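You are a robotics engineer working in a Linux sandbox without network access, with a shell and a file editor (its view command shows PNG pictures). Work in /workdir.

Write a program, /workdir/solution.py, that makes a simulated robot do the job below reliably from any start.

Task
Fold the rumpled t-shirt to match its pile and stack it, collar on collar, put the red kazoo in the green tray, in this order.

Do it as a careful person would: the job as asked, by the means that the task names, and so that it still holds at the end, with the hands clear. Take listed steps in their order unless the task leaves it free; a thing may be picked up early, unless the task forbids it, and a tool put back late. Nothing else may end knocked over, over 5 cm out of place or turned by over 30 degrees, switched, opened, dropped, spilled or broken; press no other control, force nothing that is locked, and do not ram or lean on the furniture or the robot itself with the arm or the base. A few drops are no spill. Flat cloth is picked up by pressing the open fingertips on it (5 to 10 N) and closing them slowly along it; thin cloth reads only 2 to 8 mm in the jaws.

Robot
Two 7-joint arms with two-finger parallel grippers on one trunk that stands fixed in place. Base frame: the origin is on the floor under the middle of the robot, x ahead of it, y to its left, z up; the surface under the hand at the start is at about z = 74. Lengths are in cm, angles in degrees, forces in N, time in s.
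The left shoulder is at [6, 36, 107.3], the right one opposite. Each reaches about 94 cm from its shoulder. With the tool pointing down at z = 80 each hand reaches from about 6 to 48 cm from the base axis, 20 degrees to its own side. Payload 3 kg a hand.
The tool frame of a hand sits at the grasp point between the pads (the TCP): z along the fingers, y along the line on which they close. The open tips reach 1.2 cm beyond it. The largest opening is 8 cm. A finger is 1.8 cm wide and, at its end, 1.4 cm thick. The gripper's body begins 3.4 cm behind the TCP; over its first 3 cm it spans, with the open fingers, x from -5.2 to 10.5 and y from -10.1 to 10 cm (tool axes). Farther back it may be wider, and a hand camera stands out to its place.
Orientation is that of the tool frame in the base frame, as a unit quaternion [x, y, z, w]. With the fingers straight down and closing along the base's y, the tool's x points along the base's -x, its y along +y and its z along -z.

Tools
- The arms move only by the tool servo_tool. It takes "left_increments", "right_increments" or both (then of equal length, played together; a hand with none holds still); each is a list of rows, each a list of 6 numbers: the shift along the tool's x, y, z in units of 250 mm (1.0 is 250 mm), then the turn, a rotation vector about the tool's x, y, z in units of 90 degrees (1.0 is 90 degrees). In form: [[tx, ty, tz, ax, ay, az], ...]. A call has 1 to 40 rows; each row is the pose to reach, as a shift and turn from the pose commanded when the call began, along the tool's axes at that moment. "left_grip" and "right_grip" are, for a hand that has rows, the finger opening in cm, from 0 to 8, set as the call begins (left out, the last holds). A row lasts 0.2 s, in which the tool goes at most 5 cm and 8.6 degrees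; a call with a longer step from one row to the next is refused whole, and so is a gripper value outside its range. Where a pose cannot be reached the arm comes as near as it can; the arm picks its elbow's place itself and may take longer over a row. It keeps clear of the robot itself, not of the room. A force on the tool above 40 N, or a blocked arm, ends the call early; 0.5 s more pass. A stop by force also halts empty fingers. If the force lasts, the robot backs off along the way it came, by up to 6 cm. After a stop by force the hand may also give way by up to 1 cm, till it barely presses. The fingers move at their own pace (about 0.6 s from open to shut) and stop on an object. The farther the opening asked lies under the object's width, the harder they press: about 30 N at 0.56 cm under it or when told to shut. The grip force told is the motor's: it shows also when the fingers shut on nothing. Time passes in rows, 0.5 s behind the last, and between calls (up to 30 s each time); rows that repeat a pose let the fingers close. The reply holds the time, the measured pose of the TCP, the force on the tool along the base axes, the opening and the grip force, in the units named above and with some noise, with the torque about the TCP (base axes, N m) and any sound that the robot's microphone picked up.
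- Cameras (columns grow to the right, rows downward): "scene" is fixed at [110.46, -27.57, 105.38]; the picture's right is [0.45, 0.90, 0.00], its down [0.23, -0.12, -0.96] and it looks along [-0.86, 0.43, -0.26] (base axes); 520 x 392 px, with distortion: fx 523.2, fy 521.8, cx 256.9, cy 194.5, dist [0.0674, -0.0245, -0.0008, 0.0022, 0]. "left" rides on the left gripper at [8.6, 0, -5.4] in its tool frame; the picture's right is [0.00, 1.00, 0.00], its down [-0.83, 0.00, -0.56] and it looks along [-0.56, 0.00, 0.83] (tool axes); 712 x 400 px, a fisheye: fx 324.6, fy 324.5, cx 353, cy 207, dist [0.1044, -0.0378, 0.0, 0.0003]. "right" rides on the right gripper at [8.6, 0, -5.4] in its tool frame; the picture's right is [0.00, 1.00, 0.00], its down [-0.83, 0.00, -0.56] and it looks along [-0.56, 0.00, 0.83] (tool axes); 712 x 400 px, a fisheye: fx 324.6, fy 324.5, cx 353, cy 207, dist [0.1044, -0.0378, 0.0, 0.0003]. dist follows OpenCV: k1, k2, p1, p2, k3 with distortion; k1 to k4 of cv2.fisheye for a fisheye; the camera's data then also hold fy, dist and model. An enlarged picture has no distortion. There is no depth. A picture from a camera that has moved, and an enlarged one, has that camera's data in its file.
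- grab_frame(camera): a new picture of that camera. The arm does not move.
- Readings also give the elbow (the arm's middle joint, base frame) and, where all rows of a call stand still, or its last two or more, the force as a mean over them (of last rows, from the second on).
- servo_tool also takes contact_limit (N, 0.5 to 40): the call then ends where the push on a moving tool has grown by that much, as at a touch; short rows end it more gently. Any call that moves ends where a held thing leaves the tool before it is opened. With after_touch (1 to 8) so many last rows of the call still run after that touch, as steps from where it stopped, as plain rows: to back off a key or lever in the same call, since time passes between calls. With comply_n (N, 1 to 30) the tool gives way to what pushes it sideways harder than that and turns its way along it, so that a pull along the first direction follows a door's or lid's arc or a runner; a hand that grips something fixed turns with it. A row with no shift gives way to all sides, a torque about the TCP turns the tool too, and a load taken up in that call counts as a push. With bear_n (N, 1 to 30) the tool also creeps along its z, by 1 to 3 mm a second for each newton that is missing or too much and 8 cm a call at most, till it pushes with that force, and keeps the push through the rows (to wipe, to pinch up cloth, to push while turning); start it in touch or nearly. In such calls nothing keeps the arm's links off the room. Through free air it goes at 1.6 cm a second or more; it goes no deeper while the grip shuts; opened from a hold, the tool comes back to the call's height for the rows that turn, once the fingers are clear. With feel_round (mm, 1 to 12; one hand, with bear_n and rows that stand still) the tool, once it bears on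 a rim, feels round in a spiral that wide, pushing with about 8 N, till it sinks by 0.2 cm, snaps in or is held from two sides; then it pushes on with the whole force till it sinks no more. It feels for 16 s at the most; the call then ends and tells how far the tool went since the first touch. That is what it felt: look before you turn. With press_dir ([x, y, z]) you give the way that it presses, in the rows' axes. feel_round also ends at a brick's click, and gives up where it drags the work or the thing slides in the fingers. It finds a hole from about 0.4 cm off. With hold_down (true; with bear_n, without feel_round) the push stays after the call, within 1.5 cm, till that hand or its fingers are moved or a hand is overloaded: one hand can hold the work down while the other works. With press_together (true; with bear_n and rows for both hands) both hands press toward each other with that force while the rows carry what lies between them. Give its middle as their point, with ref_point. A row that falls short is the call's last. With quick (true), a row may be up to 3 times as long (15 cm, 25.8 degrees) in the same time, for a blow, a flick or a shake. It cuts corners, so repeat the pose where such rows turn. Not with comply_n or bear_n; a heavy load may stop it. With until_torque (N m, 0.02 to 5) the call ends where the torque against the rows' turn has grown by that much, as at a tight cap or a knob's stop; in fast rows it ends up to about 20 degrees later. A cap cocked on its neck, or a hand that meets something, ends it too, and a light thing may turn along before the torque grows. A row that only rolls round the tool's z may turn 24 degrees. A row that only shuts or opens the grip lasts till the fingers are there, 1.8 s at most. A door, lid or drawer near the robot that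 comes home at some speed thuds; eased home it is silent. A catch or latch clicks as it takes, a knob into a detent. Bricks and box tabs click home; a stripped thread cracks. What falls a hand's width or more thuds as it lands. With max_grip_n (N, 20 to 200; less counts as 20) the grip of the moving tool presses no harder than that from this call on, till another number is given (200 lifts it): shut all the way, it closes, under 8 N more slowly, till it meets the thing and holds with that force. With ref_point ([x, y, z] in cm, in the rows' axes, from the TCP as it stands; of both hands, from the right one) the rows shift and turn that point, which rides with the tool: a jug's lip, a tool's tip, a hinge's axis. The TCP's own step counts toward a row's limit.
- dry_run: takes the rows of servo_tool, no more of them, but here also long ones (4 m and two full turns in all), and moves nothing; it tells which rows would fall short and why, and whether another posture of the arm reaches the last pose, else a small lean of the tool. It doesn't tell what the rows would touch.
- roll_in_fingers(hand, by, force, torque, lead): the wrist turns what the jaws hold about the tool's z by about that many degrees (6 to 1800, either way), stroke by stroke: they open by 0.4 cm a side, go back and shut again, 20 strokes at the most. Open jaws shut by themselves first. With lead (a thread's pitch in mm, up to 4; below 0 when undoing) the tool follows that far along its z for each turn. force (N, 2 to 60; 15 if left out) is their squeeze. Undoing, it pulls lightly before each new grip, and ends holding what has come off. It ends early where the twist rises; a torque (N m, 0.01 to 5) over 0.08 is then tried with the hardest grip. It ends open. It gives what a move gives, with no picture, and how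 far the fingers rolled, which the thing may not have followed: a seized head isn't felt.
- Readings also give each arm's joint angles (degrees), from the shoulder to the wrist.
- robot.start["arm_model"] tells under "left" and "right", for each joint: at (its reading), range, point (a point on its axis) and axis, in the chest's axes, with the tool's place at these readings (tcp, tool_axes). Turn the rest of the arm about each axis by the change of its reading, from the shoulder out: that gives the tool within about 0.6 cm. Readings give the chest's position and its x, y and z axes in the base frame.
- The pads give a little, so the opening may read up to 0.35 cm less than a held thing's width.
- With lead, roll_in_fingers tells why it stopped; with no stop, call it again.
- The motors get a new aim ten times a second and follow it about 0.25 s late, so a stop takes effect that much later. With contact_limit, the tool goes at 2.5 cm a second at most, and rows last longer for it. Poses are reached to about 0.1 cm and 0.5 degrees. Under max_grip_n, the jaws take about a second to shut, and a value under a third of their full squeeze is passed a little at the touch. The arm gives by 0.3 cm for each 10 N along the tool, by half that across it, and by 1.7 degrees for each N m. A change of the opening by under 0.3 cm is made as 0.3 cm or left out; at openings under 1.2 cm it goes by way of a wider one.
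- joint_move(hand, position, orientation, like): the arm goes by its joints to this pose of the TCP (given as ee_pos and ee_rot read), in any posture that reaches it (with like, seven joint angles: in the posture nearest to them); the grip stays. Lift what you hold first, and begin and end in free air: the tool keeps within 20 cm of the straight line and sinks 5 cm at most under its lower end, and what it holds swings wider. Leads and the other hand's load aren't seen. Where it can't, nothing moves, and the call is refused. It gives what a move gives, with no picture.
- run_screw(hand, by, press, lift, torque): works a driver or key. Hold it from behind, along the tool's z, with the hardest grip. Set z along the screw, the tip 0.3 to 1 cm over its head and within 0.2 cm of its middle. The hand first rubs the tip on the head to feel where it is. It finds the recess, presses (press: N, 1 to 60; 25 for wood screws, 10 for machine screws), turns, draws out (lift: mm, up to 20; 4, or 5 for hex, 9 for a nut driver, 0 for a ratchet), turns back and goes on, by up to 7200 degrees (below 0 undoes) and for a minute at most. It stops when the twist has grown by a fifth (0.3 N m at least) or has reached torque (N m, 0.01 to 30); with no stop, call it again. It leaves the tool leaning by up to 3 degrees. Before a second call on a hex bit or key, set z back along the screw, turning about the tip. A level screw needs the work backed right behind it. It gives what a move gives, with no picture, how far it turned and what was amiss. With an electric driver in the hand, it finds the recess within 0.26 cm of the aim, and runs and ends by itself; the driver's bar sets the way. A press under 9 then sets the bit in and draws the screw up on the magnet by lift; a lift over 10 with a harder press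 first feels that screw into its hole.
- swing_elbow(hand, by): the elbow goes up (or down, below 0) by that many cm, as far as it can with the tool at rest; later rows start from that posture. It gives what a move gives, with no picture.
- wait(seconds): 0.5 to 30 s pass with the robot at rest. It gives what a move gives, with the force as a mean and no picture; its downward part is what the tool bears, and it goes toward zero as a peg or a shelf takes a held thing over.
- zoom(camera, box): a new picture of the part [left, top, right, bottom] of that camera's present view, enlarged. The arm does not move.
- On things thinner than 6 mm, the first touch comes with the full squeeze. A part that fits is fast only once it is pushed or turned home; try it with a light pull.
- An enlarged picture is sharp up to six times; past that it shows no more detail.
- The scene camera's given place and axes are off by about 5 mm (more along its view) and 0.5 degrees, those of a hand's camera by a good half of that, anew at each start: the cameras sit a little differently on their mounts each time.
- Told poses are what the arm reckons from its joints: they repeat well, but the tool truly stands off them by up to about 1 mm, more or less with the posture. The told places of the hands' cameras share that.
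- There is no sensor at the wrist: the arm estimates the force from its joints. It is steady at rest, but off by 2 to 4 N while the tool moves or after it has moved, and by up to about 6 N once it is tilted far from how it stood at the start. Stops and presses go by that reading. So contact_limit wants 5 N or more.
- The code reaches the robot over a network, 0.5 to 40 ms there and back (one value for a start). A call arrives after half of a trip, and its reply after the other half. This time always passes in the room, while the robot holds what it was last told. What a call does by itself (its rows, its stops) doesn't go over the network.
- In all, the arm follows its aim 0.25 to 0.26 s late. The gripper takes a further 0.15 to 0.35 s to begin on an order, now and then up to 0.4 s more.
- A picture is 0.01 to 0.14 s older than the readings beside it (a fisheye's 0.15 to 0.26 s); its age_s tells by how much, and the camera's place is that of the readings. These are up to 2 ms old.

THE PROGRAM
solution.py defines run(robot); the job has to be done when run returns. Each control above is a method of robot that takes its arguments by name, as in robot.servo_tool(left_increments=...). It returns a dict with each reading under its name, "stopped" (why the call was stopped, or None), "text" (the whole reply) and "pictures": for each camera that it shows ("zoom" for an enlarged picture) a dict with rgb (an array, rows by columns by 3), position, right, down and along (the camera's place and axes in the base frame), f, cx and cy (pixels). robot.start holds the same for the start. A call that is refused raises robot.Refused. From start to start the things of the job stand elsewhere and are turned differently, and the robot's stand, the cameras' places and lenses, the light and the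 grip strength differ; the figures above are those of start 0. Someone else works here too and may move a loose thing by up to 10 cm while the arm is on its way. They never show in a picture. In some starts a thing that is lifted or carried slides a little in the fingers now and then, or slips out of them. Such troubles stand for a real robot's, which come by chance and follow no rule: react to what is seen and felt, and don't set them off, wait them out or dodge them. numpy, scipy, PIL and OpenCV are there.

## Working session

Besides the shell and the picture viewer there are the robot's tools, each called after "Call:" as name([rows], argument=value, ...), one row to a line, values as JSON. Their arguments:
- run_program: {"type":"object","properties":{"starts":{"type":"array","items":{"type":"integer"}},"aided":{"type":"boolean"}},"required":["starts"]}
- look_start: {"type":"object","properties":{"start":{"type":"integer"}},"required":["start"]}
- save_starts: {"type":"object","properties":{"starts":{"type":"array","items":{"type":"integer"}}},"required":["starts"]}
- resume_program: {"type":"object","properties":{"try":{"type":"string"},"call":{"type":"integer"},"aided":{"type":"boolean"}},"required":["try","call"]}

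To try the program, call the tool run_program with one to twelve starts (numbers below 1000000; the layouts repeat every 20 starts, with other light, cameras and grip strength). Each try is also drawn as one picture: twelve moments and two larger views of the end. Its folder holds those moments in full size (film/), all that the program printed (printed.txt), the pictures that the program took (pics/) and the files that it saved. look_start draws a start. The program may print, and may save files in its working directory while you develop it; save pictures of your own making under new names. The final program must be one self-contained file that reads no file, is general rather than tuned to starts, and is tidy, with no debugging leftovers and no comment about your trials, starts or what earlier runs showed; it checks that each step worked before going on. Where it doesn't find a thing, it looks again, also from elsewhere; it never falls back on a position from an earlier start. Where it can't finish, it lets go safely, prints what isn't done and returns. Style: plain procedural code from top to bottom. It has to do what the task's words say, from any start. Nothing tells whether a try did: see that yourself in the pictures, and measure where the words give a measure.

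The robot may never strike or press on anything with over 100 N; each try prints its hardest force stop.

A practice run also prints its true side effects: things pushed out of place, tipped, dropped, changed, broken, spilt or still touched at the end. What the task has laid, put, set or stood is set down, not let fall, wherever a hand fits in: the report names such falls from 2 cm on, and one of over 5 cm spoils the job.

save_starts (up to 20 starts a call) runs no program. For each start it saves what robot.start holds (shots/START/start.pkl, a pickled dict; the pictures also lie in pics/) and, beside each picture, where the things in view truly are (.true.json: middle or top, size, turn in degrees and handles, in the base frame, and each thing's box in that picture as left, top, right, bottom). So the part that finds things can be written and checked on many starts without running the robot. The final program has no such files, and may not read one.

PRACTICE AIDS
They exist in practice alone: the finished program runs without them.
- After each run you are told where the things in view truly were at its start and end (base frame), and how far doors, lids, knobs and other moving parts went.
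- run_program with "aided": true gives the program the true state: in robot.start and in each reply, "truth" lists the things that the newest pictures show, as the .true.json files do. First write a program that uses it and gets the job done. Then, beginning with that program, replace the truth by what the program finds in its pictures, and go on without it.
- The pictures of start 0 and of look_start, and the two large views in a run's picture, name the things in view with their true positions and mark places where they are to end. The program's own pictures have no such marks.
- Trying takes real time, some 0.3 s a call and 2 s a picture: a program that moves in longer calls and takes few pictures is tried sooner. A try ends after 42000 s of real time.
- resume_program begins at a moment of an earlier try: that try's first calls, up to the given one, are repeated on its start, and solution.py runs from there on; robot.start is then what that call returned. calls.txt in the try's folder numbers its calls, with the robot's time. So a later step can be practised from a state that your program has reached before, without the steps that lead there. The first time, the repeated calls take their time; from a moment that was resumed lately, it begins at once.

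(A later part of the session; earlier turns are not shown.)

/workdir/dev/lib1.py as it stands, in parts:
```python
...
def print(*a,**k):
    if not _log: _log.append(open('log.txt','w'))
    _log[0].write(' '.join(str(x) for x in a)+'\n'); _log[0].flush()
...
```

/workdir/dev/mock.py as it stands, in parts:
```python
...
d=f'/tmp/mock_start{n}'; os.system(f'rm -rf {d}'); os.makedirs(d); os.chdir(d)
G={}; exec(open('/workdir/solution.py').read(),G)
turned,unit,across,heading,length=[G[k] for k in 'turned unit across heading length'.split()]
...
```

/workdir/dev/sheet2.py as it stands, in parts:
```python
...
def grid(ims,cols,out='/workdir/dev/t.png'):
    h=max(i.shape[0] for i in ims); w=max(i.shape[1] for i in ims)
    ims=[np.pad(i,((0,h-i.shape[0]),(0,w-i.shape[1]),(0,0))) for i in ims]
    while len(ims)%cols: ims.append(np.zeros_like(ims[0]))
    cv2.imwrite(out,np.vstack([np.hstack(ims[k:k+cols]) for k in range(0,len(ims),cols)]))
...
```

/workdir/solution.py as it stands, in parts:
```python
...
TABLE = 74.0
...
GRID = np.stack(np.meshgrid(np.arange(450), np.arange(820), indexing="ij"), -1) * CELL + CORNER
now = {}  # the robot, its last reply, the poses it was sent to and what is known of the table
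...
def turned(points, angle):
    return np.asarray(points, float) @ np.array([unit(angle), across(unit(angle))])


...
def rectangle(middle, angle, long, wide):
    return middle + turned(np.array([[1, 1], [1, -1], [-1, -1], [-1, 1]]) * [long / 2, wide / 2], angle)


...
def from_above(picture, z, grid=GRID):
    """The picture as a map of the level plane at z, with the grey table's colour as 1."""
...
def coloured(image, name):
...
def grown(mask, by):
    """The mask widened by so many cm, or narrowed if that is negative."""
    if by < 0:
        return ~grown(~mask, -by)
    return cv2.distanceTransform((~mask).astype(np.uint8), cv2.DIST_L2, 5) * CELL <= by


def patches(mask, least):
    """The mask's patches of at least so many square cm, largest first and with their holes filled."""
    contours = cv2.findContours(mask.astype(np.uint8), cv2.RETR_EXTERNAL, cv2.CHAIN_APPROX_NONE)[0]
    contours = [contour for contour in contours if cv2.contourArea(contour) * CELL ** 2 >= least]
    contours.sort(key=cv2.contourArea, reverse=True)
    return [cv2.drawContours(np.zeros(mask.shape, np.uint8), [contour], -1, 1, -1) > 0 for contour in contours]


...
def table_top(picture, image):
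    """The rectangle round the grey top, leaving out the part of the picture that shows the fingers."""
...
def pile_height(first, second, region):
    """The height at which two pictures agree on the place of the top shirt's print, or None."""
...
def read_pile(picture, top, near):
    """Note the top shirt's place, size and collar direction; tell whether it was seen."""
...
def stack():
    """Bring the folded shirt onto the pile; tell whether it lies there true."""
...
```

```bash
cd /workdir; cat solution.py | sed -n 1050,1531p
```

```text
        hem = turned([start, offset + slope * start], angle)
        angle += np.degrees(np.arctan(slope))
    sides -= (offset + slope * stations)[:, None]
    excess = np.diff(sides)[:, 0] - now["pile"]["wide"]
    if not 37 < end - start < 45 or excess.max() > 2.8 or excess[6:].min() < -2.5:
        return None
    v, u = turned(GRID[mask] - hem, -angle).T
    shoulders = [hem + turned([v[abs(u - inner) < 0.5].max() - 1.9, inner], angle) for inner in sides[-1] + [2, -2]]
    return {"mask": mask, "hem": hem, "angle": angle, "long": end - start, "shoulders": shoulders}


def close_pairs(spots):
    """Poses for two pinches a hand's width apart, the hands leaning apart with their cameras outside."""
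    for left, right in sorted([spots, spots[::-1]], key=lambda pair: abs(wrap(heading(pair[1] - pair[0]) + 60))):
        line = heading(right - left)
        skews = dict.fromkeys(np.clip(wrap(-90 - line), -most, most) for most in (30, 15, 45))
        for (first, second), skew in product(((18, 18), (22, 8), (8, 22)), skews):
            away = wrap(line + skew)
            if -175 < away < -5:
                yield {"left": np.array([*left, TABLE + 1.35, away, *(first * unit(away))]),
                       "right": np.array([*right, TABLE + 1.35, away + 180, *(-second * unit(away))])}


def half_fold_cost(spots):
    """A cost for each origin of how badly the hands fit at the half fold's pinches and goals."""
    costs = []
    for poses in islice(close_pairs(spots[:2]), 2):
        costs.append(0.004 * wrap(poses["left"][3] + 90) ** 2)
        for (hand, pose), over in product(poses.items(), (0, 1)):
            pose = pose + over * np.array([*(spots[2] - spots[0]), 2, 0, 0, 0])
            points = pose[:3] + frame(pose).apply(np.vstack([BODY[::2], TIPS[::3]]))
            for name, top in (("off pile", now["pile"]["top"]), ("room", TABLE + 2.9)):
                costs[-1] += 0.5 * crowding(everywhere(points[points[:, 2] < top, :2], 0), 2.5, name)
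            distance = wrist_distance(hand, pose, ORIGINS)
            costs[-1] += (distance - np.clip(distance, NEAREST + 4, REACH - 1.5 + 2 * over)) ** 2
    return np.min(costs, 0)


def beside(hand, pose):
    return pose_at(hand, [max(pose[0], 52), pose[1] + 13 * SIDE[hand]], TABLE + 17, pose[3], pose[4:])


def way_in(hand, pose):
    """Way points to low over a pinch that begin ahead of the shoulder, which keeps the elbow outward."""
    ahead = pose_at(hand, [62, 30 * SIDE[hand]], TABLE + 24, pose[3], pose[4:])
    return [ahead, beside(hand, pose), approach(hand, pose, 7)[0]]


def half_fold_ways(strip, low):
    """The pinches at the shoulders and their ways to so low over the hem for which the hands have room."""
    up = unit(strip["angle"])
    crease = strip["hem"] + (strip["long"] - now["pile"]["long"] - 0.4) * up
    for poses in close_pairs(strip["shoulders"]):
        # The fingers gather the cloth along the line on which they close.
        skew = wrap(poses["left"][3] + 90 - strip["angle"], 180)
        if abs(skew) > 35 and up[1] < 0:  # This way round they would fold the collar back.
            continue
        gathered = turned([3, -2.4 * unit(skew)[1]], strip["angle"])
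        goals = {hand: mirrored(pose[:2], crease, up) + gathered for hand, pose in poses.items()}
        paths = arches(poses, goals, TABLE + low)
        stops = [(hand, pose) for hand, path in paths.items() for pose in (poses[hand], path[-1])]
        strokes = [path[-1] - [*(5 * up), 0, 0, 0, 0] for path in paths.values()]
        if (max(wrist_distance(*stop) for stop in stops) < REACH + 2.5
                and min(map(clearance, [pose for _, pose in stops] + strokes)) > 0.1):
            yield poses, paths


def plan_half_fold(strip, lows):
    for poses, paths in (way for low in lows for way in islice(half_fold_ways(strip, low), 4)):
        if reachable({hand: way_in(hand, pose) + [pose] + paths[hand] for hand, pose in poses.items()}):
            return poses, paths
    return None


def shift_strip(strip):
    """Slide the strip by a leading corner at each end to where both hands have room for the half fold."""
    long, left = strip["long"], np.sign(unit(strip["angle"])[1])
    ends = dict(zip(HANDS, np.array([[long - 4.5, 0], [2, 0]])[::int(left)]))

    def cost(angle):
        moves = everywhere(list(ends.values()), angle) - strip["hem"] - turned(list(ends.values()), strip["angle"])
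        return (lying_cost(everywhere(lattice(-3, long, 19), angle)) + strain(ends.items(), angle)
                + 2 * half_fold_cost(turned(STRIP[:, ::-1], angle)) + 0.1 * length(moves).sum(1))

    _, hem, angle = best_place(90 * left + np.arange(-64, 1, 8), cost)
    turn = wrap(angle - strip["angle"])
    for end in ends.values():
        shift = hem + turned(end, angle) - strip["hem"] - turned(end, strip["angle"])
        end[1] = np.interp(end[0], [0, long], [6.2, 7.6]) * np.sign(shift @ across(unit(strip["angle"] + turn / 2)))
        while at(now["room"], strip["hem"] + turned(end, strip["angle"])) < 4 and abs(end[0] - long / 2) > 11:
            end[0] -= np.sign(end[0] - long / 2)

    def way(poses):
        return {hand: [pose_at(hand, strip["hem"] + part * (hem - strip["hem"])
                               + turned(ends[hand], strip["angle"] + part * turn), TABLE + 2.6,
                               pose[3] + part * turn, turned(pose[4:], part * turn)) for part in (0.25, 0.5, 0.75, 1)]
                for hand, pose in poses.items()}

    poses = choose({hand: pinch_poses(hand, strip["hem"] + turned(end, strip["angle"]), strip["angle"] + 90, turn)
                    for hand, end in ends.items()}, way)
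    if poses and pinch(poses, 3) and move(way(poses), 2.5):
        let_go({hand: 2 * np.sign(end[0] - long / 2) * unit(angle) for hand, end in ends.items()})
        now["shirt"] = hem + long / 2 * unit(angle)
        return angle
    put_down()
    return strip["angle"]


def fold_in_half(toward):
    """Fold the upper half over onto the hem, so that the chest is on top; tell whether that was done."""
    for attempt in range(4):
        strip = see_strip(toward)
        if strip is None:
            return False
        toward, plan = strip["angle"], plan_half_fold(strip, (3.4, 4.1, 5.2)[:2 + attempt])
        if plan is None:
            toward = shift_strip(strip)
            continue
        poses, paths = plan
        folded = (move({hand: way_in(hand, pose) for hand, pose in poses.items()}, 9, grip=5)
                  and pinch(poses, 5, 7) and move(paths, 3))
        if folded:
            let_go({hand: -5 * unit(toward) for hand in HANDS}, 3.5)
        else:
            put_down()
        move({hand: [raised(hand, 8), beside(hand, now[hand])] for hand in HANDS}, 9)
        if folded:
            now["shirt"] = strip["hem"] + 7 * unit(toward)
            return True
    return False


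# ---------------------------------------------------------------- stacking

# Drawn by a corner, the folded shirt follows like a cart with a wheel so far behind the hand.
WHEEL = 18.0
# The hand's height over the pile, by the way that this wheel has still to go.
RAMP = np.array([[0, 3.2], [5.3, 8], [10.5, 11], [17, 11], [27.5, 7], [38, -2.3]])


def see_packet():
    """The folded shirt on the table: middle, collar direction, size and where its label is; None if not neat."""
    picture, mask = see_shirt(20, 46)
    found = patches(coloured(from_above(picture, TABLE + 1.2), "orange") & grown(mask, 1), 100)
    printed = read_print(picture, TABLE + 2.4, found[0]) if found else None
    if printed is None:
        return None
    angle = printed[1] + wrap(box(found[0])[3] - printed[1], 90)
    v, u = turned(GRID[found[0]] - printed[0], -angle).T
    fold, (right, left) = np.percentile(v, 0.5), np.percentile(u[v < 4], [0.5, 99.5])
    collar = COLLAR[1] - PRINT[1]
    packet = {"angle": angle, "long": collar - fold, "wide": left - right,
              "label": -np.array([fold + collar, right + left]) / 2}
    packet["middle"] = printed[0] - turned(packet["label"], angle)
    pile = now["pile"]
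    neat = (-1.2 < packet["long"] - pile["long"] < 3.1 and abs(packet["wide"] - pile["wide"]) < 2.4
            and abs(packet["label"][1]) < 2.2 and v.max() < collar + 3 and squareness(found[0]) > 0.78)
    return packet if neat else None


def rolled(start, legs):
    """The wheel's places and headings along legs that each have a length and a turn."""
    states = [np.array(start, float)]
    for run, turn in legs:
        count = int(np.ceil(max(np.hypot(run, WHEEL * np.radians(turn)) / 3.7, abs(turn) / 7)))
        for _ in range(count):
            states.append(states[-1] + [*(run / count * unit(states[-1][2] + turn / count / 2)), turn / count])
    return np.array(states)


def courses(start, goal):
    """Ways for the wheel that are made of a bend, a straight, a bend and a last gentle bend; and their strain."""
    radii = (-30, -16, -9, -5, 5, 9, 16, 30)
    for last in (15, 0, -15, -30, -45, -60):
        # Lifted over the pile, the shirt swings wide in the last bend.
        aim = goal + [*((2.0 + 0.064 * last) * across(unit(goal[2]))), -3.5 - 0.18 * last]
        entry = rolled(aim, [(-30, -last)])[-1]
        for first, second in product(radii, radii):
            line = entry[:2] + second * across(unit(entry[2])) - start[:2] - first * across(unit(start[2]))
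            if length(line) > abs(second - first):
                straight = heading(line) - np.degrees(np.arcsin((second - first) / length(line)))
                bends = [(radius, turn % (360 * np.sign(radius)))
                         for radius, turn in ((first, straight - start[2]), (second, entry[2] - straight))]
                legs = [(radius * np.radians(turn), turn) for radius, turn in bends]
                legs = [legs[0], (np.sqrt(line @ line - (second - first) ** 2), 0), legs[1], (30, last)]
                if sum(abs(turn) for _, turn in legs) < 400:
                    yield legs, (sum(abs(turn) * (0.01 + 0.3 / abs(radius)) for radius, turn in bends)
                                 + 0.002 * last ** 2 + 0.03 * sum(run for run, _ in legs))


def plan_drag(packet):
    """The hand's places, headings and ways still to go as it draws the folded shirt by a corner onto the pile."""
    pile = now["pile"]
    corner = 1.7 - np.array([packet["long"], packet["wide"]]) / 2
    # Closing the fingers gathers the corner and so draws the rest of the shirt 2 cm nearer.
    start, goal = (np.append(thing["middle"] + turned(corner - back * unit(heading(corner)), thing["angle"]),
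                             thing["angle"] + heading(corner)) for thing, back in ((packet, WHEEL), (pile, WHEEL + 2)))
    outline = rectangle(0, 0, packet["long"], packet["wide"])
    outline = turned(np.vstack([outline, (outline + np.roll(outline, 1, 0)) / 2]) - corner, -heading(corner))
    best = (np.inf,)
    for legs, cost in sorted(courses(start, goal), key=lambda item: item[1]):
        if cost > best[0]:
            break
        states = rolled(start, legs)
        left = np.append(np.cumsum(length(np.diff(states[::-1, :2], axis=0)))[::-1], 0)
        places = states[:, :2] + WHEEL * unit(states[:, 2]).T
        cloth = np.array([place + turned(outline, angle) for place, angle in zip(places, states[:, 2])])
        distance = length(places - SHOULDER["right"][:2])
        cost += (0.1 * (np.maximum(distance - 77, 0) ** 2 + np.maximum(30 - distance, 0) ** 2).sum()
                 + 0.3 * (np.maximum(2.5 - at(now["room"], cloth[left > 33]).min(1, initial=9), 0) ** 2).sum()
                 + 0.05 * (np.maximum(-at(now["inside"], cloth).min(1), 0) ** 2).sum())
        if cost < best[0]:
            best = cost, np.column_stack([places, states[:, 2], left])
    return best[1]


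def drag_to_pile(packet):
    """Draw the folded shirt up onto the pile, or as far toward it as the wrist turns; tell whether it is there."""
    course = plan_drag(packet)
    top, place = now["pile"]["top"], course[0, :2]
    heights = np.interp(course[:, 3], RAMP[:, 0], np.append(top + RAMP[:-1, 1], TABLE + 2.6))
    middles = np.array([middle_yaw("right", spot) for spot in course[:, :2]])
    options = []
    for yaw in easy_yaw("right", place, course[0, 2] + 90) + np.array([-180, 0, 180]):
        yaws = yaw + course[:, 2] - course[0, 2]
        way = [pose_at("right", *stop) for stop in zip(course[:, :2], heights, yaws)]
        count = np.cumprod(abs(yaws - middles) < 150).sum()
        pose = pose_at("right", place, TABLE + 1.6, yaw)
        options += [(pose, way)] if count == len(way) else []
        options += [(pose, way[:min(count, (course[:, 3] > 46).sum())])]
    for pose, way in sorted(options, key=lambda option: -len(option[1])):
        if len(way) > 3 and reachable({"right": approach("right", pose)[::3] + way[::-2][::-1]}):
            break
    else:
        return False
    if not pinch({"right": pose}, 5):
        return False
    arrived = move({"right": way[1:]}, 3.9) and holding("right")
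    onward = unit(course[length(course[:len(way), :2] - now["right"][:2]).argmin(), 2])
    now["shirt"] = now["right"][:2] - 12 * onward
    if arrived:
        let_go({"right": 1.5 * onward}, 3.5)
    else:
        put_down()
    return arrived and len(way) == len(course)


def lies_true(packet):
    """Whether the folded shirt lies on the pile edge on edge, with its print and collar uncovered and nothing out."""
    pile = now["pile"]
    travel({"right": view_pose("right", pile["middle"], 42)})
    picture, z = snap("right", rectangle(pile["middle"], 0, 46, 46)), pile["top"] + 2.3
    image = from_above(picture, pile["top"] + 0.5)
    found = patches(coloured(image, "orange") & now["table"], 100)
    printed = read_print(picture, z, found[0]) if found else None
    if printed is None:
        return False
    label, angle = printed
    middle = label - turned(packet["label"], angle)
    corners = turned(rectangle(middle, angle, packet["long"], pile["wide"]) - pile["middle"], -pile["angle"])
    misses = abs(corners - rectangle([0.5, 0], 0, pile["long"] + 0.6, pile["wide"]))
    allowed = (polygon(rectangle(pile["middle"], pile["angle"], pile["long"] + 3, pile["wide"] + 3))
               | polygon(rectangle(middle, angle, packet["long"] + 3, pile["wide"] + 3)))
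    disc_top = from_above(picture, z, label + turned([[[2, 1.8], [2.7, 0], [2, -1.8]]], angle))[..., 0]
    return (misses.max() < 2.5 and (found[0] & ~allowed).sum() * CELL ** 2 < 2
            and disc_top.max() < 0.7 * np.median(image[found[0], 0]))


def stack():
    """Bring the folded shirt onto the pile; tell whether it lies there true."""
    read_pile(look("right", now["pile"]["middle"], 38), now["pile"]["top"], now["pile"]["middle"])
    for _ in range(5):
        packet = see_packet()
        if packet is None:
            return False
        if drag_to_pile(packet):
            return lies_true(packet)
        if on_pile():
            return False
    return False


def on_pile():
    return length(now["shirt"] - now["pile"]["middle"]) < 14


def take_off_pile():
    """Lift a shirt that lies badly on the pile by its top layer and lay it on the table."""
    pile = now["pile"]
    for shift in ([-2, 0], [2, 3], [-4, -3], [3, -2]):
        offset = turned(now["shirt"] - pile["middle"], -pile["angle"]) + shift
        place = pile["middle"] + turned(np.clip(offset, -6, 6), pile["angle"])
        above = pose_at("right", place, pile["top"] + 5, middle_yaw("right", place))
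        travel({"right": above + [0, 0, 10, 0, 0, 0]}, 5)
        move({"right": [above]}, 4)
        move({"right": [above - [0, 0, 4.5, 0, 0, 0]]}, 0.25, contact_limit=6)
        if nip(["right"]) and move({"right": [pose_at("right", place, TABLE + 45, above[3])]}, 3.5):
            put_down()
            return


# ---------------------------------------------------------------- the kazoo

def gripping():
    """Whether the left fingers squeeze something that is thicker than the tray's wall."""
    return gap("left") > 0.8 and now["reply"]["left_finger_force"] > 4


def spot(picture, colour, height=1.2):
    """The box round the red kazoo or the green tray in a picture, or None; the pile and what is far off don't count."""
    for patch in things_of(from_above(picture, TABLE + height), colour):
        middle = GRID[patch].mean(0)
        if at(now["off pile"], middle) > 2 and length(middle - picture["position"][:2]) < 45:
            return box(patch)
    return None


def see_kazoo_and_tray(near):
    """Look down on their last place, then from elsewhere."""
    for shift, height in (([0, 0], 40), ([0, -12], 52), ([10, 10], 52), ([-6, 0], 54), ([16, -10], 54)):
        picture = look("left", near + shift, height)
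        kazoo, tray = spot(picture, "red"), spot(picture, "green")
        if kazoo is not None and tray is not None:
            return kazoo, tray
    raise Failed("the red kazoo and the green tray were not both found")


def off_tray(kazoo, tray, stations):
    """How far outside the tray's outline the kazoo's middle line runs, at so many cm from its middle."""
    points = kazoo[0] + np.outer(stations, unit(kazoo[3]))
    return (abs(turned(points - tray[0], -tray[3])) - np.array(tray[1:3]) / 2).max(1)


def inside(kazoo, tray):
    return bool((off_tray(kazoo, tray, np.array([-0.5, 0, 0.5]) * kazoo[1]) < [-1.1, -1.5, -1.1]).all())


def hover_over(kazoo, height):
    """Hold the open hand along the kazoo, following it if it is moved; give the picture and its box, or None."""
    for _ in range(4):
        place, yaw = kazoo[0], easy_yaw("left", kazoo[0], kazoo[3])
        travel({"left": pose_at("left", place, TABLE + 15, yaw)}, 4)
        picture = snap("left")
        kazoo = spot(picture, "red", height)
        if kazoo is None:
            return None
        if length(kazoo[0] - place) < 2 and abs(wrap(kazoo[3] - yaw, 180)) < 15:
            return picture, (*kazoo[:3], yaw + wrap(kazoo[3] - yaw, 180))
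    return None


def room_round(picture):
    """A map of the distance to the tray or the other kazoo."""
    image = from_above(picture, TABLE + 1.8)
    taken = np.any([np.zeros_like(now["table"])] + things_of(image, "green") + things_of(image, "blue"), 0)
    return np.minimum(cv2.distanceTransform((~taken).astype(np.uint8), cv2.DIST_L2, 5) * CELL, 20)


def table_grip(room, kazoo):
    """The widest opening for which the fingers have room, and their shift from the kazoo's middle; or None."""
    shifts = np.array(list(product(np.arange(-3, 3.1, 0.5), (-0.5, 0, 0.5))))
    for width, least in ((5.4, 0.7), (4.6, 0.5), (4.0, 0.1)):
        fingers = np.array([[x, side * (width / 2 + y)]
                            for x, y, side in product((-0.9, 0, 0.9), (0, 0.7, 1.4), (1, -1))])
        free = np.array([at(room, kazoo[0] + turned(fingers + shift, kazoo[3])).min() for shift in shifts])
        best = np.argmax(np.minimum(free, 0.8) - 0.05 * length(shifts))
        if free[best] > least and (width == 4.0 or length(shifts[best]) < 1.2):
            return width, shifts[best]
    return None


def rim_grip(kazoo, tray):
    """An opening, and the shift from the kazoo's middle to the nearest place at which it rests on the rim."""
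    stations = np.arange(-4.25, 4.3, 0.25)
    misses = np.maximum(abs(off_tray(kazoo, tray, stations) + 0.6) - 0.5, 0)
    return 5.0, np.array([stations[np.argmin(misses + 0.1 * abs(stations))], 0])


def slide_clear(picture, kazoo, tray):
    """Slide the kazoo under the shut fingertips: to the tray's middle if it is over it, else to where there is room."""
    along, room = unit(kazoo[3]), np.minimum(room_round(picture), now["inside"])
    shift = max((side * 3 * across(along) for side in (1, -1)), key=lambda shift: at(room, kazoo[0] + shift))
    if off_tray(kazoo, tray, [0]) < -1.2:
        shift = 0.7 * (tray[0] - kazoo[0])
    body = GRID[coloured(from_above(picture, TABLE + 2), "red") & polygon(rectangle(kazoo[0], kazoo[3], 12, 3))]
    place = kazoo[0] + 1.9 * along * np.sign(((body - kazoo[0]) @ along).sum())  # on the side without the cap
    above = pose_at("left", place, TABLE + 6, easy_yaw("left", place, kazoo[3] + 90))
    move({"left": [raised("left", TABLE + 10 - now["left"][2])]}, 3)
    move({"left": [above + [0, 0, 3, 0, 0, 0], above]}, 3, grip=0)
    if not move({"left": [raised("left", -4.2)]}, 0.2, contact_limit=5):
        move({"left": [now["left"]] * 3 + [now["left"] + [*shift, 0, 0, 0, 0]]}, 0.5, bear_n=5)
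    move({"left": [raised("left", 4)]}, 2)


def pick_kazoo(kazoo, tray, on_rim):
    """Grip the kazoo across its body, on the table or on the rim; give its middle in the hand's axes, or None."""
    seen = hover_over(kazoo, 3.4 if on_rim else 1.2)
    if seen is None:
        return None
    picture, kazoo = seen
    grip = rim_grip(kazoo, tray) if on_rim else table_grip(room_round(picture), kazoo)
    if grip:
        width, shift = grip
        low = pose_at("left", kazoo[0] + turned(shift, kazoo[3]), TABLE + (3.95 if on_rim else 1.65), kazoo[3])
        if move({"left": [low + [0, 0, 4.5, 0, 0, 0]]}, 3, grip=width):
            move({"left": [low]}, 0.4, contact_limit=8)
        if now["left"][2] < low[2] + 0.7:
            move({"left": [now["left"]] * 2}, 1, grip=0, max_grip_n=25)
            return np.array([-shift[0], 0]) if gripping() else None
    if not on_rim:
        slide_clear(picture, kazoo, tray)
    return None


def set_kazoo_down(held, tray):
    """Carry the kazoo low over the rim and lower it along the tray until it rests; follow a tray that was moved."""
    height = now["left"][2] + 5
    for _ in range(3):
        yaw = now["left"][3] + wrap(tray[3] - now["left"][3], 180)
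        if abs(yaw - middle_yaw("left", tray[0])) > 150:
            yaw = easy_yaw("left", tray[0], yaw)
        above = pose_at("left", tray[0] - turned(held, yaw), height, yaw)
        for pose in (raised("left", height - now["left"][2]), above):
            move({"left": [pose]}, 2)
            if not gripping():
                return
        move({"left": [raised("left", TABLE + 2.1 - now["left"][2])]}, 0.4, contact_limit=6)
        if now["left"][2] < TABLE + 3.0 or not gripping():
            return
        before, tray = tray, spot(look("right", tray[0] - [0, 26], 44), "green") or tray
        travel({"right": rest_pose("right")})
        if length(tray[0] - before[0]) < 2.5:
            return


def put_kazoo_in_tray():
    """Put the kazoo in the tray, taking it up again from wherever it lands if it slips."""
    near, on_rim = GRID[now["things"]].mean(0), False
    travel({"right": rest_pose("right")})
    for _ in range(10):
        kazoo, tray = see_kazoo_and_tray(near)
        near = tray[0]
        if inside(kazoo, tray):
            return
        on_rim = not on_rim and off_tray(kazoo, tray, np.linspace(-0.45, 0.45, 9) * kazoo[1]).min() < -0.2
        held = pick_kazoo(kazoo, tray, on_rim)
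        if held is not None:
            set_kazoo_down(held, tray)
        move({"left": [now["left"], raised("left", 1.5), raised("left", 8)]}, [1, 1.5, 3.5], grip=4.6)
    raise Failed("the red kazoo could not be put in the green tray")


# ---------------------------------------------------------------- the job

def fold_and_stack():
    """Spread the shirt, fold it and stack it; begin again from the spreading if a step goes wrong."""
    passes = iter(range(36))
    for _ in range(8):
        if on_pile():
            take_off_pile()
        toward = fold_sides(spread(passes))
        if toward is not None and fold_in_half(toward) and stack():
            return
        put_down()
    raise Failed("the shirt could not be folded neatly onto its pile")


def run(robot):
    now.update(robot=robot, reply=robot.start)
    now.update({hand: measured(hand, 0) for hand in HANDS})
    to_do = ["fold the t-shirt and stack it on its pile", "put the red kazoo in the green tray"]
    try:
        find_pile(*survey())
        fold_and_stack()
        to_do.pop(0)
        put_kazoo_in_tray()
    except Exception as error:
        print(f"Stopped: {error}. Not done: {'; '.join(to_do)}.")
        with suppress(robot.Refused):
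            put_down()
    with suppress(Failed, robot.Refused):
        travel({hand: rest_pose(hand) for hand in HANDS})
```

```bash
cd /workdir; cat dev/fin.py; for d in runs/023_start*; do echo $d $(ls $d/pics/*_zoom.png | tail -1) $(ls $d/pics/*.png | wc -l); done; cat runs/023_start200/pics/$(ls runs/023_start200/pics | grep zoom.json | tail -1); ls shots | tr '\n' ' '
```

```text
"""fin.py run starts: last on-pile picture with the true pile outline (cyan) and the true shirt corners (white)"""
import sys; sys.argv=[sys.argv[0]]+sys.argv[1:]
src=open('/workdir/dev/sheet2.py').read().split("if __name__")[0]; exec(src)
run=sys.argv[1]; ims=[]; size=400; half=20; k=size/2/half
for s in sys.argv[2].split(','):
    fs=sorted(glob.glob(f'/workdir/runs/{run}_start{s}/p*lies_true*.pkl'))
    for f in (fs if len(sys.argv)>3 else fs[-1:]):
        pic,T,H=pickle.load(open(f,'rb'))
        P=max([t for t in T if t['name'].startswith('folded')],key=lambda t:t['centre'][2]); S=[t for t in T if t['name']=='orange t-shirt'][0]
        c=np.array(P['centre'][:2]); a=P['yaw']+90
        loc=half-np.stack(np.meshgrid(*[np.arange(size)/k]*2,indexing='ij'),-1)
        im=np.clip(from_above(pic,80.0,c+turned(loc,a))[...,::-1]*150,0,255).astype(np.uint8).copy()
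        px=lambda p:np.round((half-np.array(p))[...,::-1]*k).astype(np.int32)
        cv2.polylines(im,[px(rectangle(0,0,22.9,18.9))],True,(255,255,0),1)
        C=turned(np.array(S['own_corners'])[:,:2]-c,-a); cv2.polylines(im,[px(C)],True,(255,255,255),1)
        N=turned(np.array(S['neck'][:2])-c,-a); cv2.circle(im,tuple(px(N).tolist()),4,(0,255,0),-1)
        d=turned(np.array(S['centre'][:2])-c,-a)
        cv2.putText(im,f"{s} d{d.round(1)}",(3,14),0,0.5,(255,255,0),1); ims.append(im)
        print(s,'centre',d.round(1),'neck',N.round(1),'corners',C.round(1).tolist(),'open',S['lies_open'])
grid(ims,4)
runs/023_start200 runs/023_start200/pics/097_zoom.png 18
runs/023_start201 runs/023_start201/pics/097_zoom.png 19
runs/023_start203 runs/023_start203/pics/130_zoom.png 23
runs/023_start205 runs/023_start205/pics/316_zoom.png 47
runs/023_start206 runs/023_start206/pics/129_zoom.png 21
runs/023_start208 runs/023_start208/pics/491_zoom.png 68
runs/023_start209 runs/023_start209/pics/423_zoom.png 60
runs/023_start211 runs/023_start211/pics/107_zoom.png 19
runs/023_start213 runs/023_start213/pics/112_zoom.png 21
runs/023_start216 runs/023_start216/pics/144_zoom.png 23
runs/023_start217 runs/023_start217/pics/132_zoom.png 22
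runs/023_start218 runs/023_start218/pics/130_zoom.png 22
{"position": [51.0, -49.6, 116.17], "right": [0.0071, 1.0, -0.0001], "down": [0.9942, -0.0071, 0.1068], "along": [0.1068, -0.0008, -0.9943], "f": 612.0, "cx": 357.2, "cy": 439.7, "age_s": 0.234}0 1 10 11 12 13 14 15 16 17 18 19 2 3 4 5 501 522 543 564 585 6 606 627 648 669 690 7 711 732 753 774 795 8 816 837 858 879 9 900 
```

```bash
cd /workdir; cat dev/sheet2.py | head -40; ls runs/023_start200/pics | grep png | tr '\n' ' '; cat runs/023_start200/pics/004_right.json; cat shots/501/pics/*scene.true.json | head -60
```

```text
"""usage: sheet2.py run starts [filter] [cols] : top views of every picture, with truth marks"""
import pickle,glob,numpy as np,cv2,sys,os
exec(open('/workdir/src/a_base.py').read())
def grid(ims,cols,out='/workdir/dev/t.png'):
    h=max(i.shape[0] for i in ims); w=max(i.shape[1] for i in ims)
    ims=[np.pad(i,((0,h-i.shape[0]),(0,w-i.shape[1]),(0,0))) for i in ims]
    while len(ims)%cols: ims.append(np.zeros_like(ims[0]))
    cv2.imwrite(out,np.vstack([np.hstack(ims[k:k+cols]) for k in range(0,len(ims),cols)]))
def top(f,size=256,half=32,z=74.5):
    pic,T,H=pickle.load(open(f,'rb')); T=[t for t in T or [] if t['name']=='orange t-shirt']
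    if T: c=np.array(T[0]['centre'][:2]); z=max(z,T[0]['centre'][2])
    else:
        a=np.array(pic['along']); c=(pic['position']+a*(74-pic['position'][2])/a[2])[:2]
    k=size/2/half; g=c+half-np.stack(np.meshgrid(*[np.arange(size)/k]*2,indexing='ij'),-1)
    im=np.clip(from_above(pic,z,g)[...,::-1]*150,0,255).astype(np.uint8).copy()
    if T:
        for n,p in zip('HhSsN',T[0]['own_corners']+[T[0]['neck']]):
            q=((c+half-p[:2])*k)[::-1].astype(int); cv2.putText(im,n,(int(q[0])-4,int(q[1])+4),0,0.35,(255,255,255),1)
    cv2.putText(im,f.split('start')[1].replace('.pkl','')[:22],(3,12),0,0.42,(255,255,0),1)
    return im
if __name__=='__main__':
    run=sys.argv[1]; flt=(sys.argv[3] if len(sys.argv)>3 else 'see_shirt,stack').split(','); cols=int(sys.argv[4]) if len(sys.argv)>4 else 0
    size=int(sys.argv[5]) if len(sys.argv)>5 else 200; half=float(sys.argv[6]) if len(sys.argv)>6 else 32
    rows=[[top(f,size,half) for f in sorted(glob.glob(f'/workdir/runs/{run}_start{s}/p*.pkl')) if any(x in f.split('/')[-1] for x in flt)] for s in sys.argv[2].split(',')]
    if cols: grid(sum(rows,[]),cols)
    else:
        n=max(map(len,rows)); grid(sum([r+[np.zeros((size,size,3),np.uint8)]*(n-len(r)) for r in rows],[]),n)
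000_left.png 000_right.png 000_scene.png 002_right.png 004_right.png 007_zoom.png 015_left.png 029_zoom.png 042_zoom.png 052_zoom.png 063_zoom.png 074_zoom.png 086_right.png 088_zoom.png 097_zoom.png 102_left.png 104_left.png 114_left.png {"position": [50.61, -51.31, 112.1], "right": [0.0006, 1.0, -0.0007], "down": [0.9941, -0.0005, 0.1079], "along": [0.1079, -0.0008, -0.9941], "f": 324.6, "cx": 353.0, "cy": 207.0, "fy": 324.5, "dist": [0.1044, -0.0378, 0.0, 0.0003], "model": "fisheye", "age_s": 0.234}{"time_s": 0.0, "things": [{"name": "orange t-shirt", "centre": [52.5, -18.2, 76.7], "corners": [[59.0, -7.9, 74.7], [46.4, -10.6, 78.4], [40.8, -25.4, 74.3], [62.3, -24.5, 74.8]], "top_z": 81.7, "own_corners": [[51.8, -19.0, 74.1], [57.2, -16.9, 74.1], [61.0, -15.5, 74.2], [43.8, -21.3, 74.1]], "lies_open": 0.24, "neck": [62.8, -20.9, 74.3], "box": [277, 280, 465, 391]}, {"name": "red kazoo", "centre": [51.0, 24.7, 75.3], "size": [11.2, 2.3, 2.7], "yaw": -112.0, "tilt": 0, "foot_top_z": [74.0, 76.7], "box": [268, 216, 285, 241]}, {"name": "green tray", "top": [37.0, 21.3, 74.5], "size": [15.0, 10.0], "yaw": -69.0}, {"name": "blue kazoo", "centre": [59.9, 18.5, 75.3], "size": [11.2, 2.3, 2.7], "yaw": -98.0, "tilt": 0, "foot_top_z": [74.0, 76.7], "box": [318, 224, 336, 250]}, {"name": "green tray", "centre": [37.0, 21.3, 75.2], "size": [16.0, 11.0, 2.5], "yaw": -69.0, "tilt": 0, "foot_top_z": [74.0, 76.5], "box": [166, 215, 254, 262]}]}
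```

```bash
cd /workdir; cat > dev/fin2.py <<'EOF'
"""fin2.py run starts: pile before and after stacking, from the run's own pictures"""
import sys,json,glob,numpy as np,cv2
exec(open('/workdir/solution.py').read())
exec(open('/workdir/dev/sheet2.py').read().split("def top")[0].split("exec(")[1].split("\n",1)[1])
def load(f):
    p=json.load(open(f[:-4]+'.json')); p['rgb']=cv2.imread(f)[...,::-1].copy()
    for k in ('position','right','down','along'): p[k]=np.array(p[k])
    return p
if __name__=='__main__':
  run=sys.argv[1]; ims=[]; size=400; half=20; k=size/2/half
  for s in sys.argv[2].split(','):
    d=f'/workdir/runs/{run}_start{s}/pics/'
    rs=sorted(glob.glob(d+'*_right.png')); zs=sorted(glob.glob(d+'*_zoom.png'))
    ov=load(rs[1]); now['table']=table_top(ov,from_above(ov,TABLE)); now['things']=np.zeros_like(now['table'])
    shirts=sorted(patches(coloured(from_above(ov,TABLE),"orange")&now['table'],150),key=squareness)
    p1=load(rs[2]); top=pile_height(ov,p1,grown(shirts[-1],3)); read_pile(p1,top,GRID[shirts[-1]].mean(0)); P0=dict(now['pile'])
    before=load([r for r in rs if r<zs[-1]][-1]); read_pile(before,top,P0['middle']); P=now['pile']
    pic=load(zs[-1]); c=P['middle']; a=P['angle']
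    loc=half-np.stack(np.meshgrid(*[np.arange(size)/k]*2,indexing='ij'),-1)
    im=np.clip(from_above(pic,top+1.2,c+turned(loc,a))[...,::-1]*150,0,255).astype(np.uint8).copy()
    px=lambda p:np.round((half-np.array(p))[...,::-1]*k).astype(np.int32)
    cv2.polylines(im,[px(rectangle(0,0,22.9,18.9))],True,(255,255,0),1)
    cv2.polylines(im,[px(rectangle(0,0,22.9+5,18.9+5))],True,(255,0,255),1)
    m=patches(coloured(from_above(pic,top+1.2),'orange')&now['table'],100)[0]; q=turned(GRID[m]-c,-a)
    print(s,'pile',c.round(1),round(a),round(P['long'],1),round(P['wide'],1),'top',round(top,1),'moved',(P['middle']-P0['middle']).round(1),round(P['angle']-P0['angle']),'beyond: collar %.1f fold %.1f left %.1f right %.1f'%(q[:,0].max()-11.45,-q[:,0].min()-11.45,q[:,1].max()-9.45,-q[:,1].min()-9.45))
    cv2.putText(im,f"{s}",(3,14),0,0.5,(255,255,0),1); ims.append(im)
  grid(ims,4)
EOF
python dev/fin2.py 023 200,201,203,205,206,208,209,211,213,216,217,218
```

```text
200 pile [ 51.2 -49.6] -7 22.4 19.2 top 78.2 moved [-0.1 -0. ] 1 beyond: collar 0.9 fold -0.7 left 2.0 right 1.2
201 pile [ 45.5 -57.1] -27 22.2 18.7 top 78.5 moved [-0.   0.1] -1 beyond: collar 0.1 fold -0.4 left 1.3 right 1.5
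203 pile [ 56.3 -36.9] 3 22.2 18.7 top 78.5 moved [-0.2  0. ] 0 beyond: collar 0.5 fold -0.5 left 1.3 right 1.1
205 pile [ 48.8 -52.4] 32 22.3 18.8 top 78.6 moved [-0.   0.1] 0 beyond: collar 0.5 fold -1.0 left 0.7 right -0.0
206 pile [ 56.1 -38.6] 16 22.0 18.5 top 78.4 moved [-0.  -0.1] 0 beyond: collar 0.3 fold -1.0 left 0.7 right 0.4
208 pile [ 47.1 -45. ] -21 22.5 19.0 top 78.2 moved [-0.2 -0.1] 2 beyond: collar 1.2 fold -0.1 left 0.7 right 1.4
209 pile [ 42.4 -36.1] 19 22.3 19.0 top 78.1 moved [-0.  0.] 0 beyond: collar 0.5 fold -0.4 left 0.3 right 1.9
211 pile [ 46.1 -48.1] 35 21.9 18.5 top 79.0 moved [-0.1  0.1] -1 beyond: collar 0.7 fold -0.3 left 0.1 right 0.4
213 pile [ 51.8 -52.5] 37 22.2 18.7 top 78.2 moved [-0.2 -0. ] -1 beyond: collar 1.3 fold -0.7 left 0.6 right 0.9
216 pile [ 48.6 -59.3] -20 22.4 18.9 top 78.1 moved [-0.1  0.1] -1 beyond: collar 1.4 fold -0.3 left 1.4 right 0.5
217 pile [ 46.3 -54.4] 20 22.0 18.5 top 79.2 moved [-0.1  0.1] 0 beyond: collar 0.4 fold -1.0 left 1.2 right 0.9
218 pile [ 47.2 -45.8] 13 22.2 18.7 top 78.5 moved [-0.1  0. ] 0 beyond: collar 1.8 fold -1.0 left 0.6 right 1.7
```

View /workdir/dev/t.png

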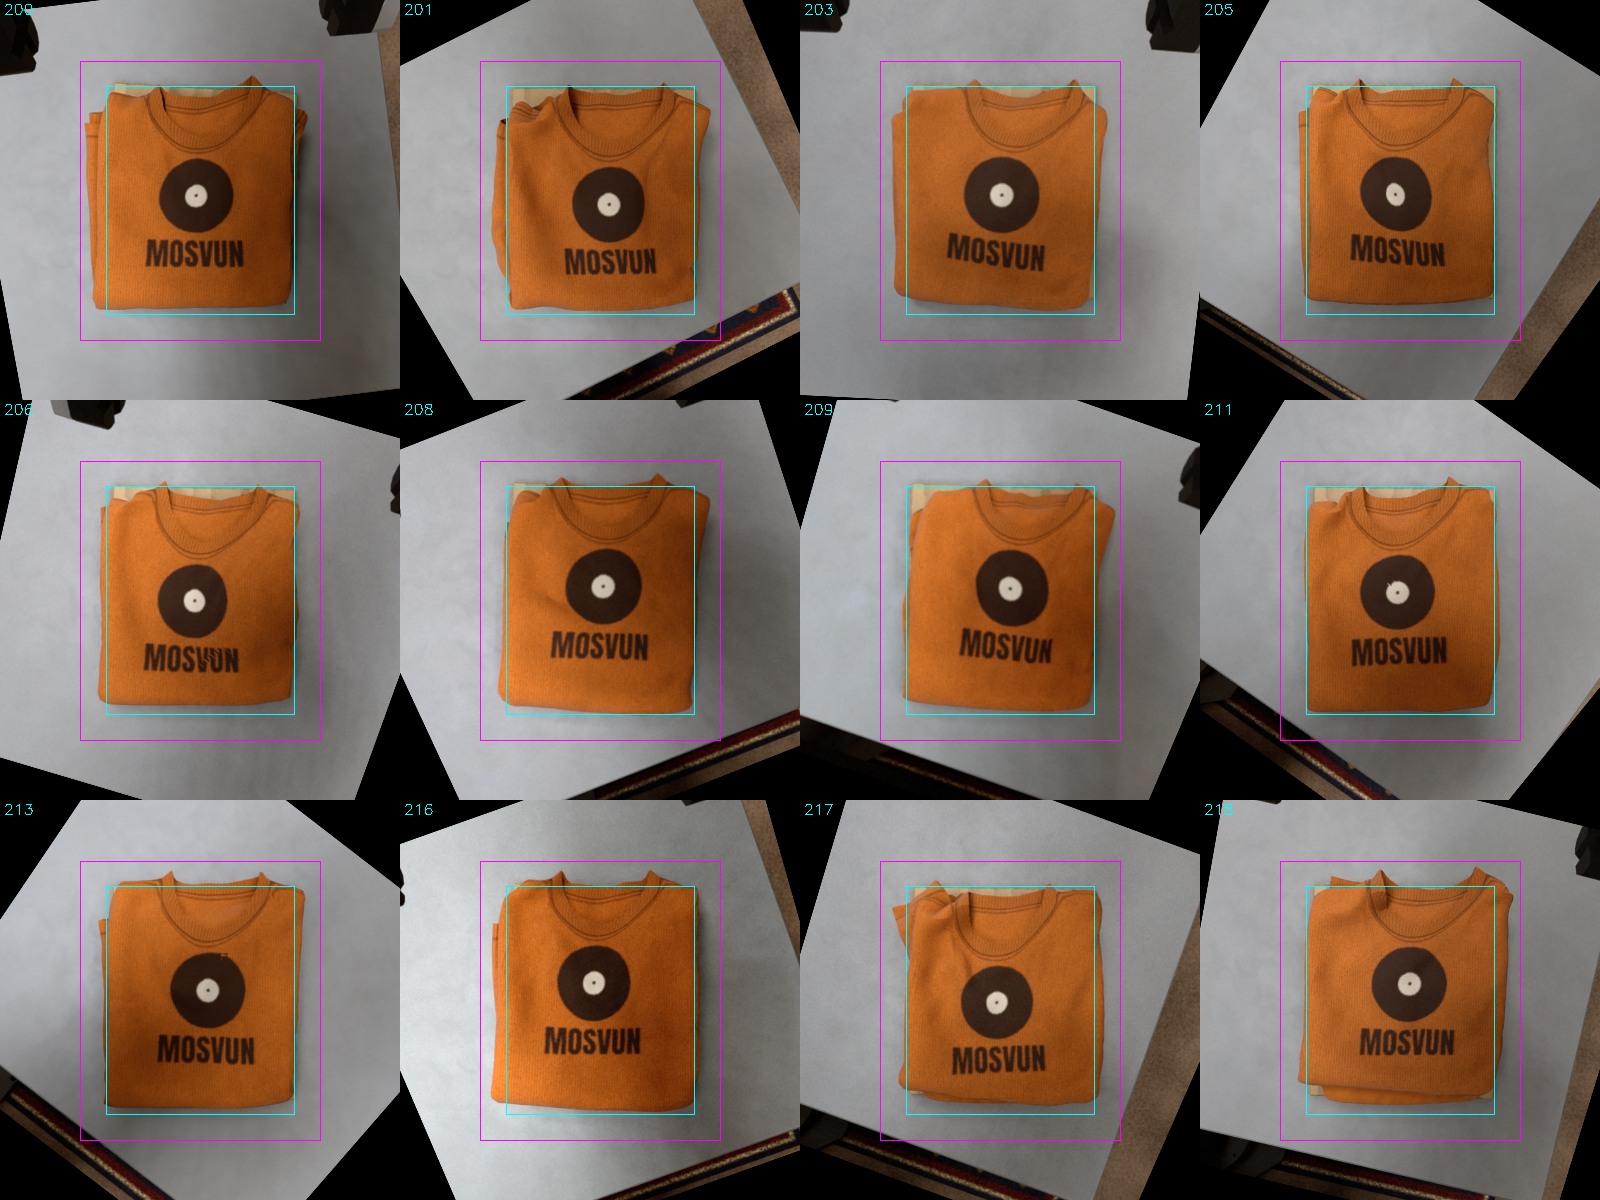

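```bash
cd /workdir; cat > dev/seq.py <<'EOF'
"""seq.py run start [cols size half first last]: top views of all the run's own pictures"""
import sys
args=sys.argv[1:]
exec(open('/workdir/dev/fin2.py').read().split("if __name__")[0])
run,s=args[:2]; cols,size,half,first,last=(list(map(int,args[2:]))+[10,160,36,0,9999][len(args)-2:])
ims=[]
for f in sorted(glob.glob(f'/workdir/runs/{run}_start{s}/pics/*.png')):
    n=int(f.split('/')[-1][:3])
    if n<5 or not first<=n<=last: continue
    pic=load(f); a=pic['along']; 
    if 'zoom' in f:
        h,w=pic['rgb'].shape[:2]; a=a+pic['right']*(w/2-pic['cx'])/pic['f']+pic['down']*(h/2-pic['cy'])/pic['f']
    c=(pic['position']+a*(74-pic['position'][2])/a[2])[:2]
    k=size/2/half; g=c+half-np.stack(np.meshgrid(*[np.arange(size)/k]*2,indexing='ij'),-1)
    im=np.clip(from_above(pic,74.5,g)[...,::-1]*150,0,255).astype(np.uint8).copy()
    cv2.putText(im,f.split('/')[-1][:5]+' %d,%d'%tuple(c),(3,12),0,0.42,(255,255,0),1); ims.append(im)
grid(ims,cols)
EOF
python dev/seq.py 023 208 10 170 36
```

```text
(no output)
```

View /workdir/dev/t.png

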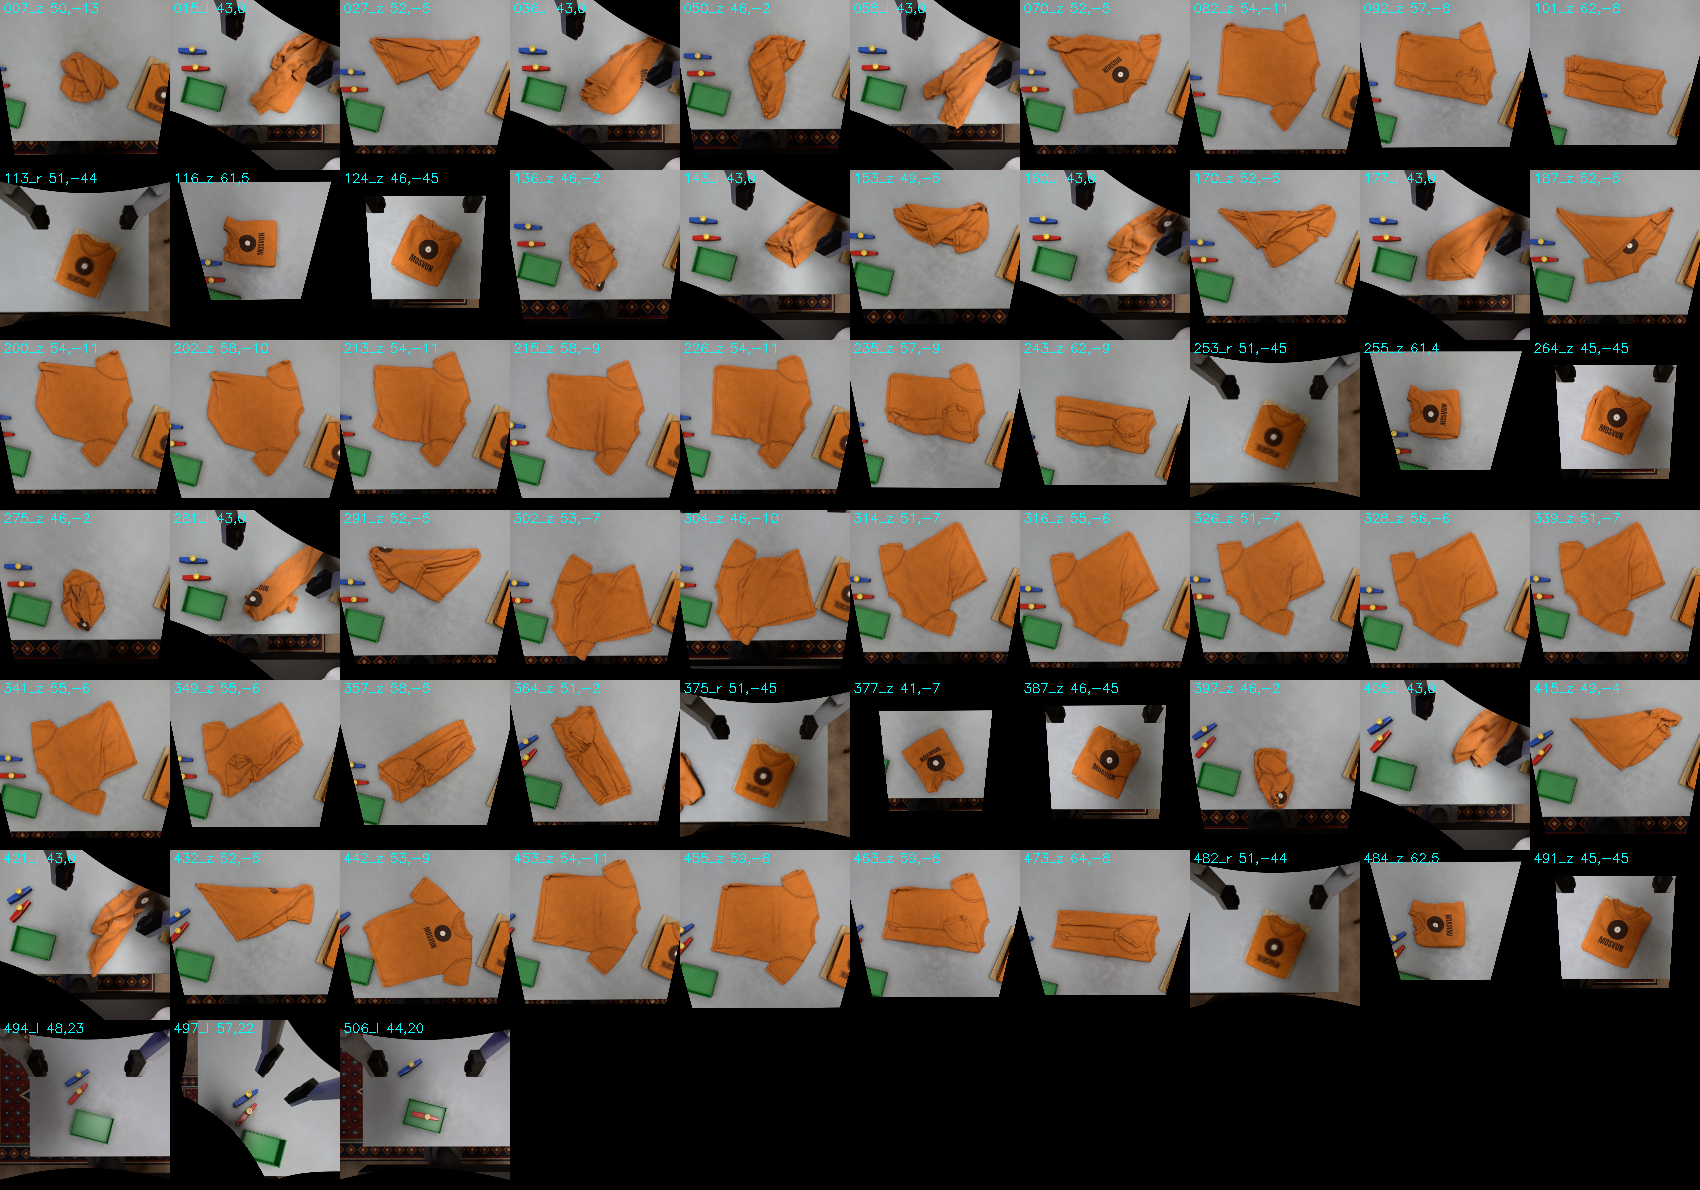

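```bash
cd /workdir; python dev/seq.py 023 209 10 170 36; cp dev/t.png dev/t1.png; python dev/seq.py 023 205 10 170 36
```

```text
(no output)
```

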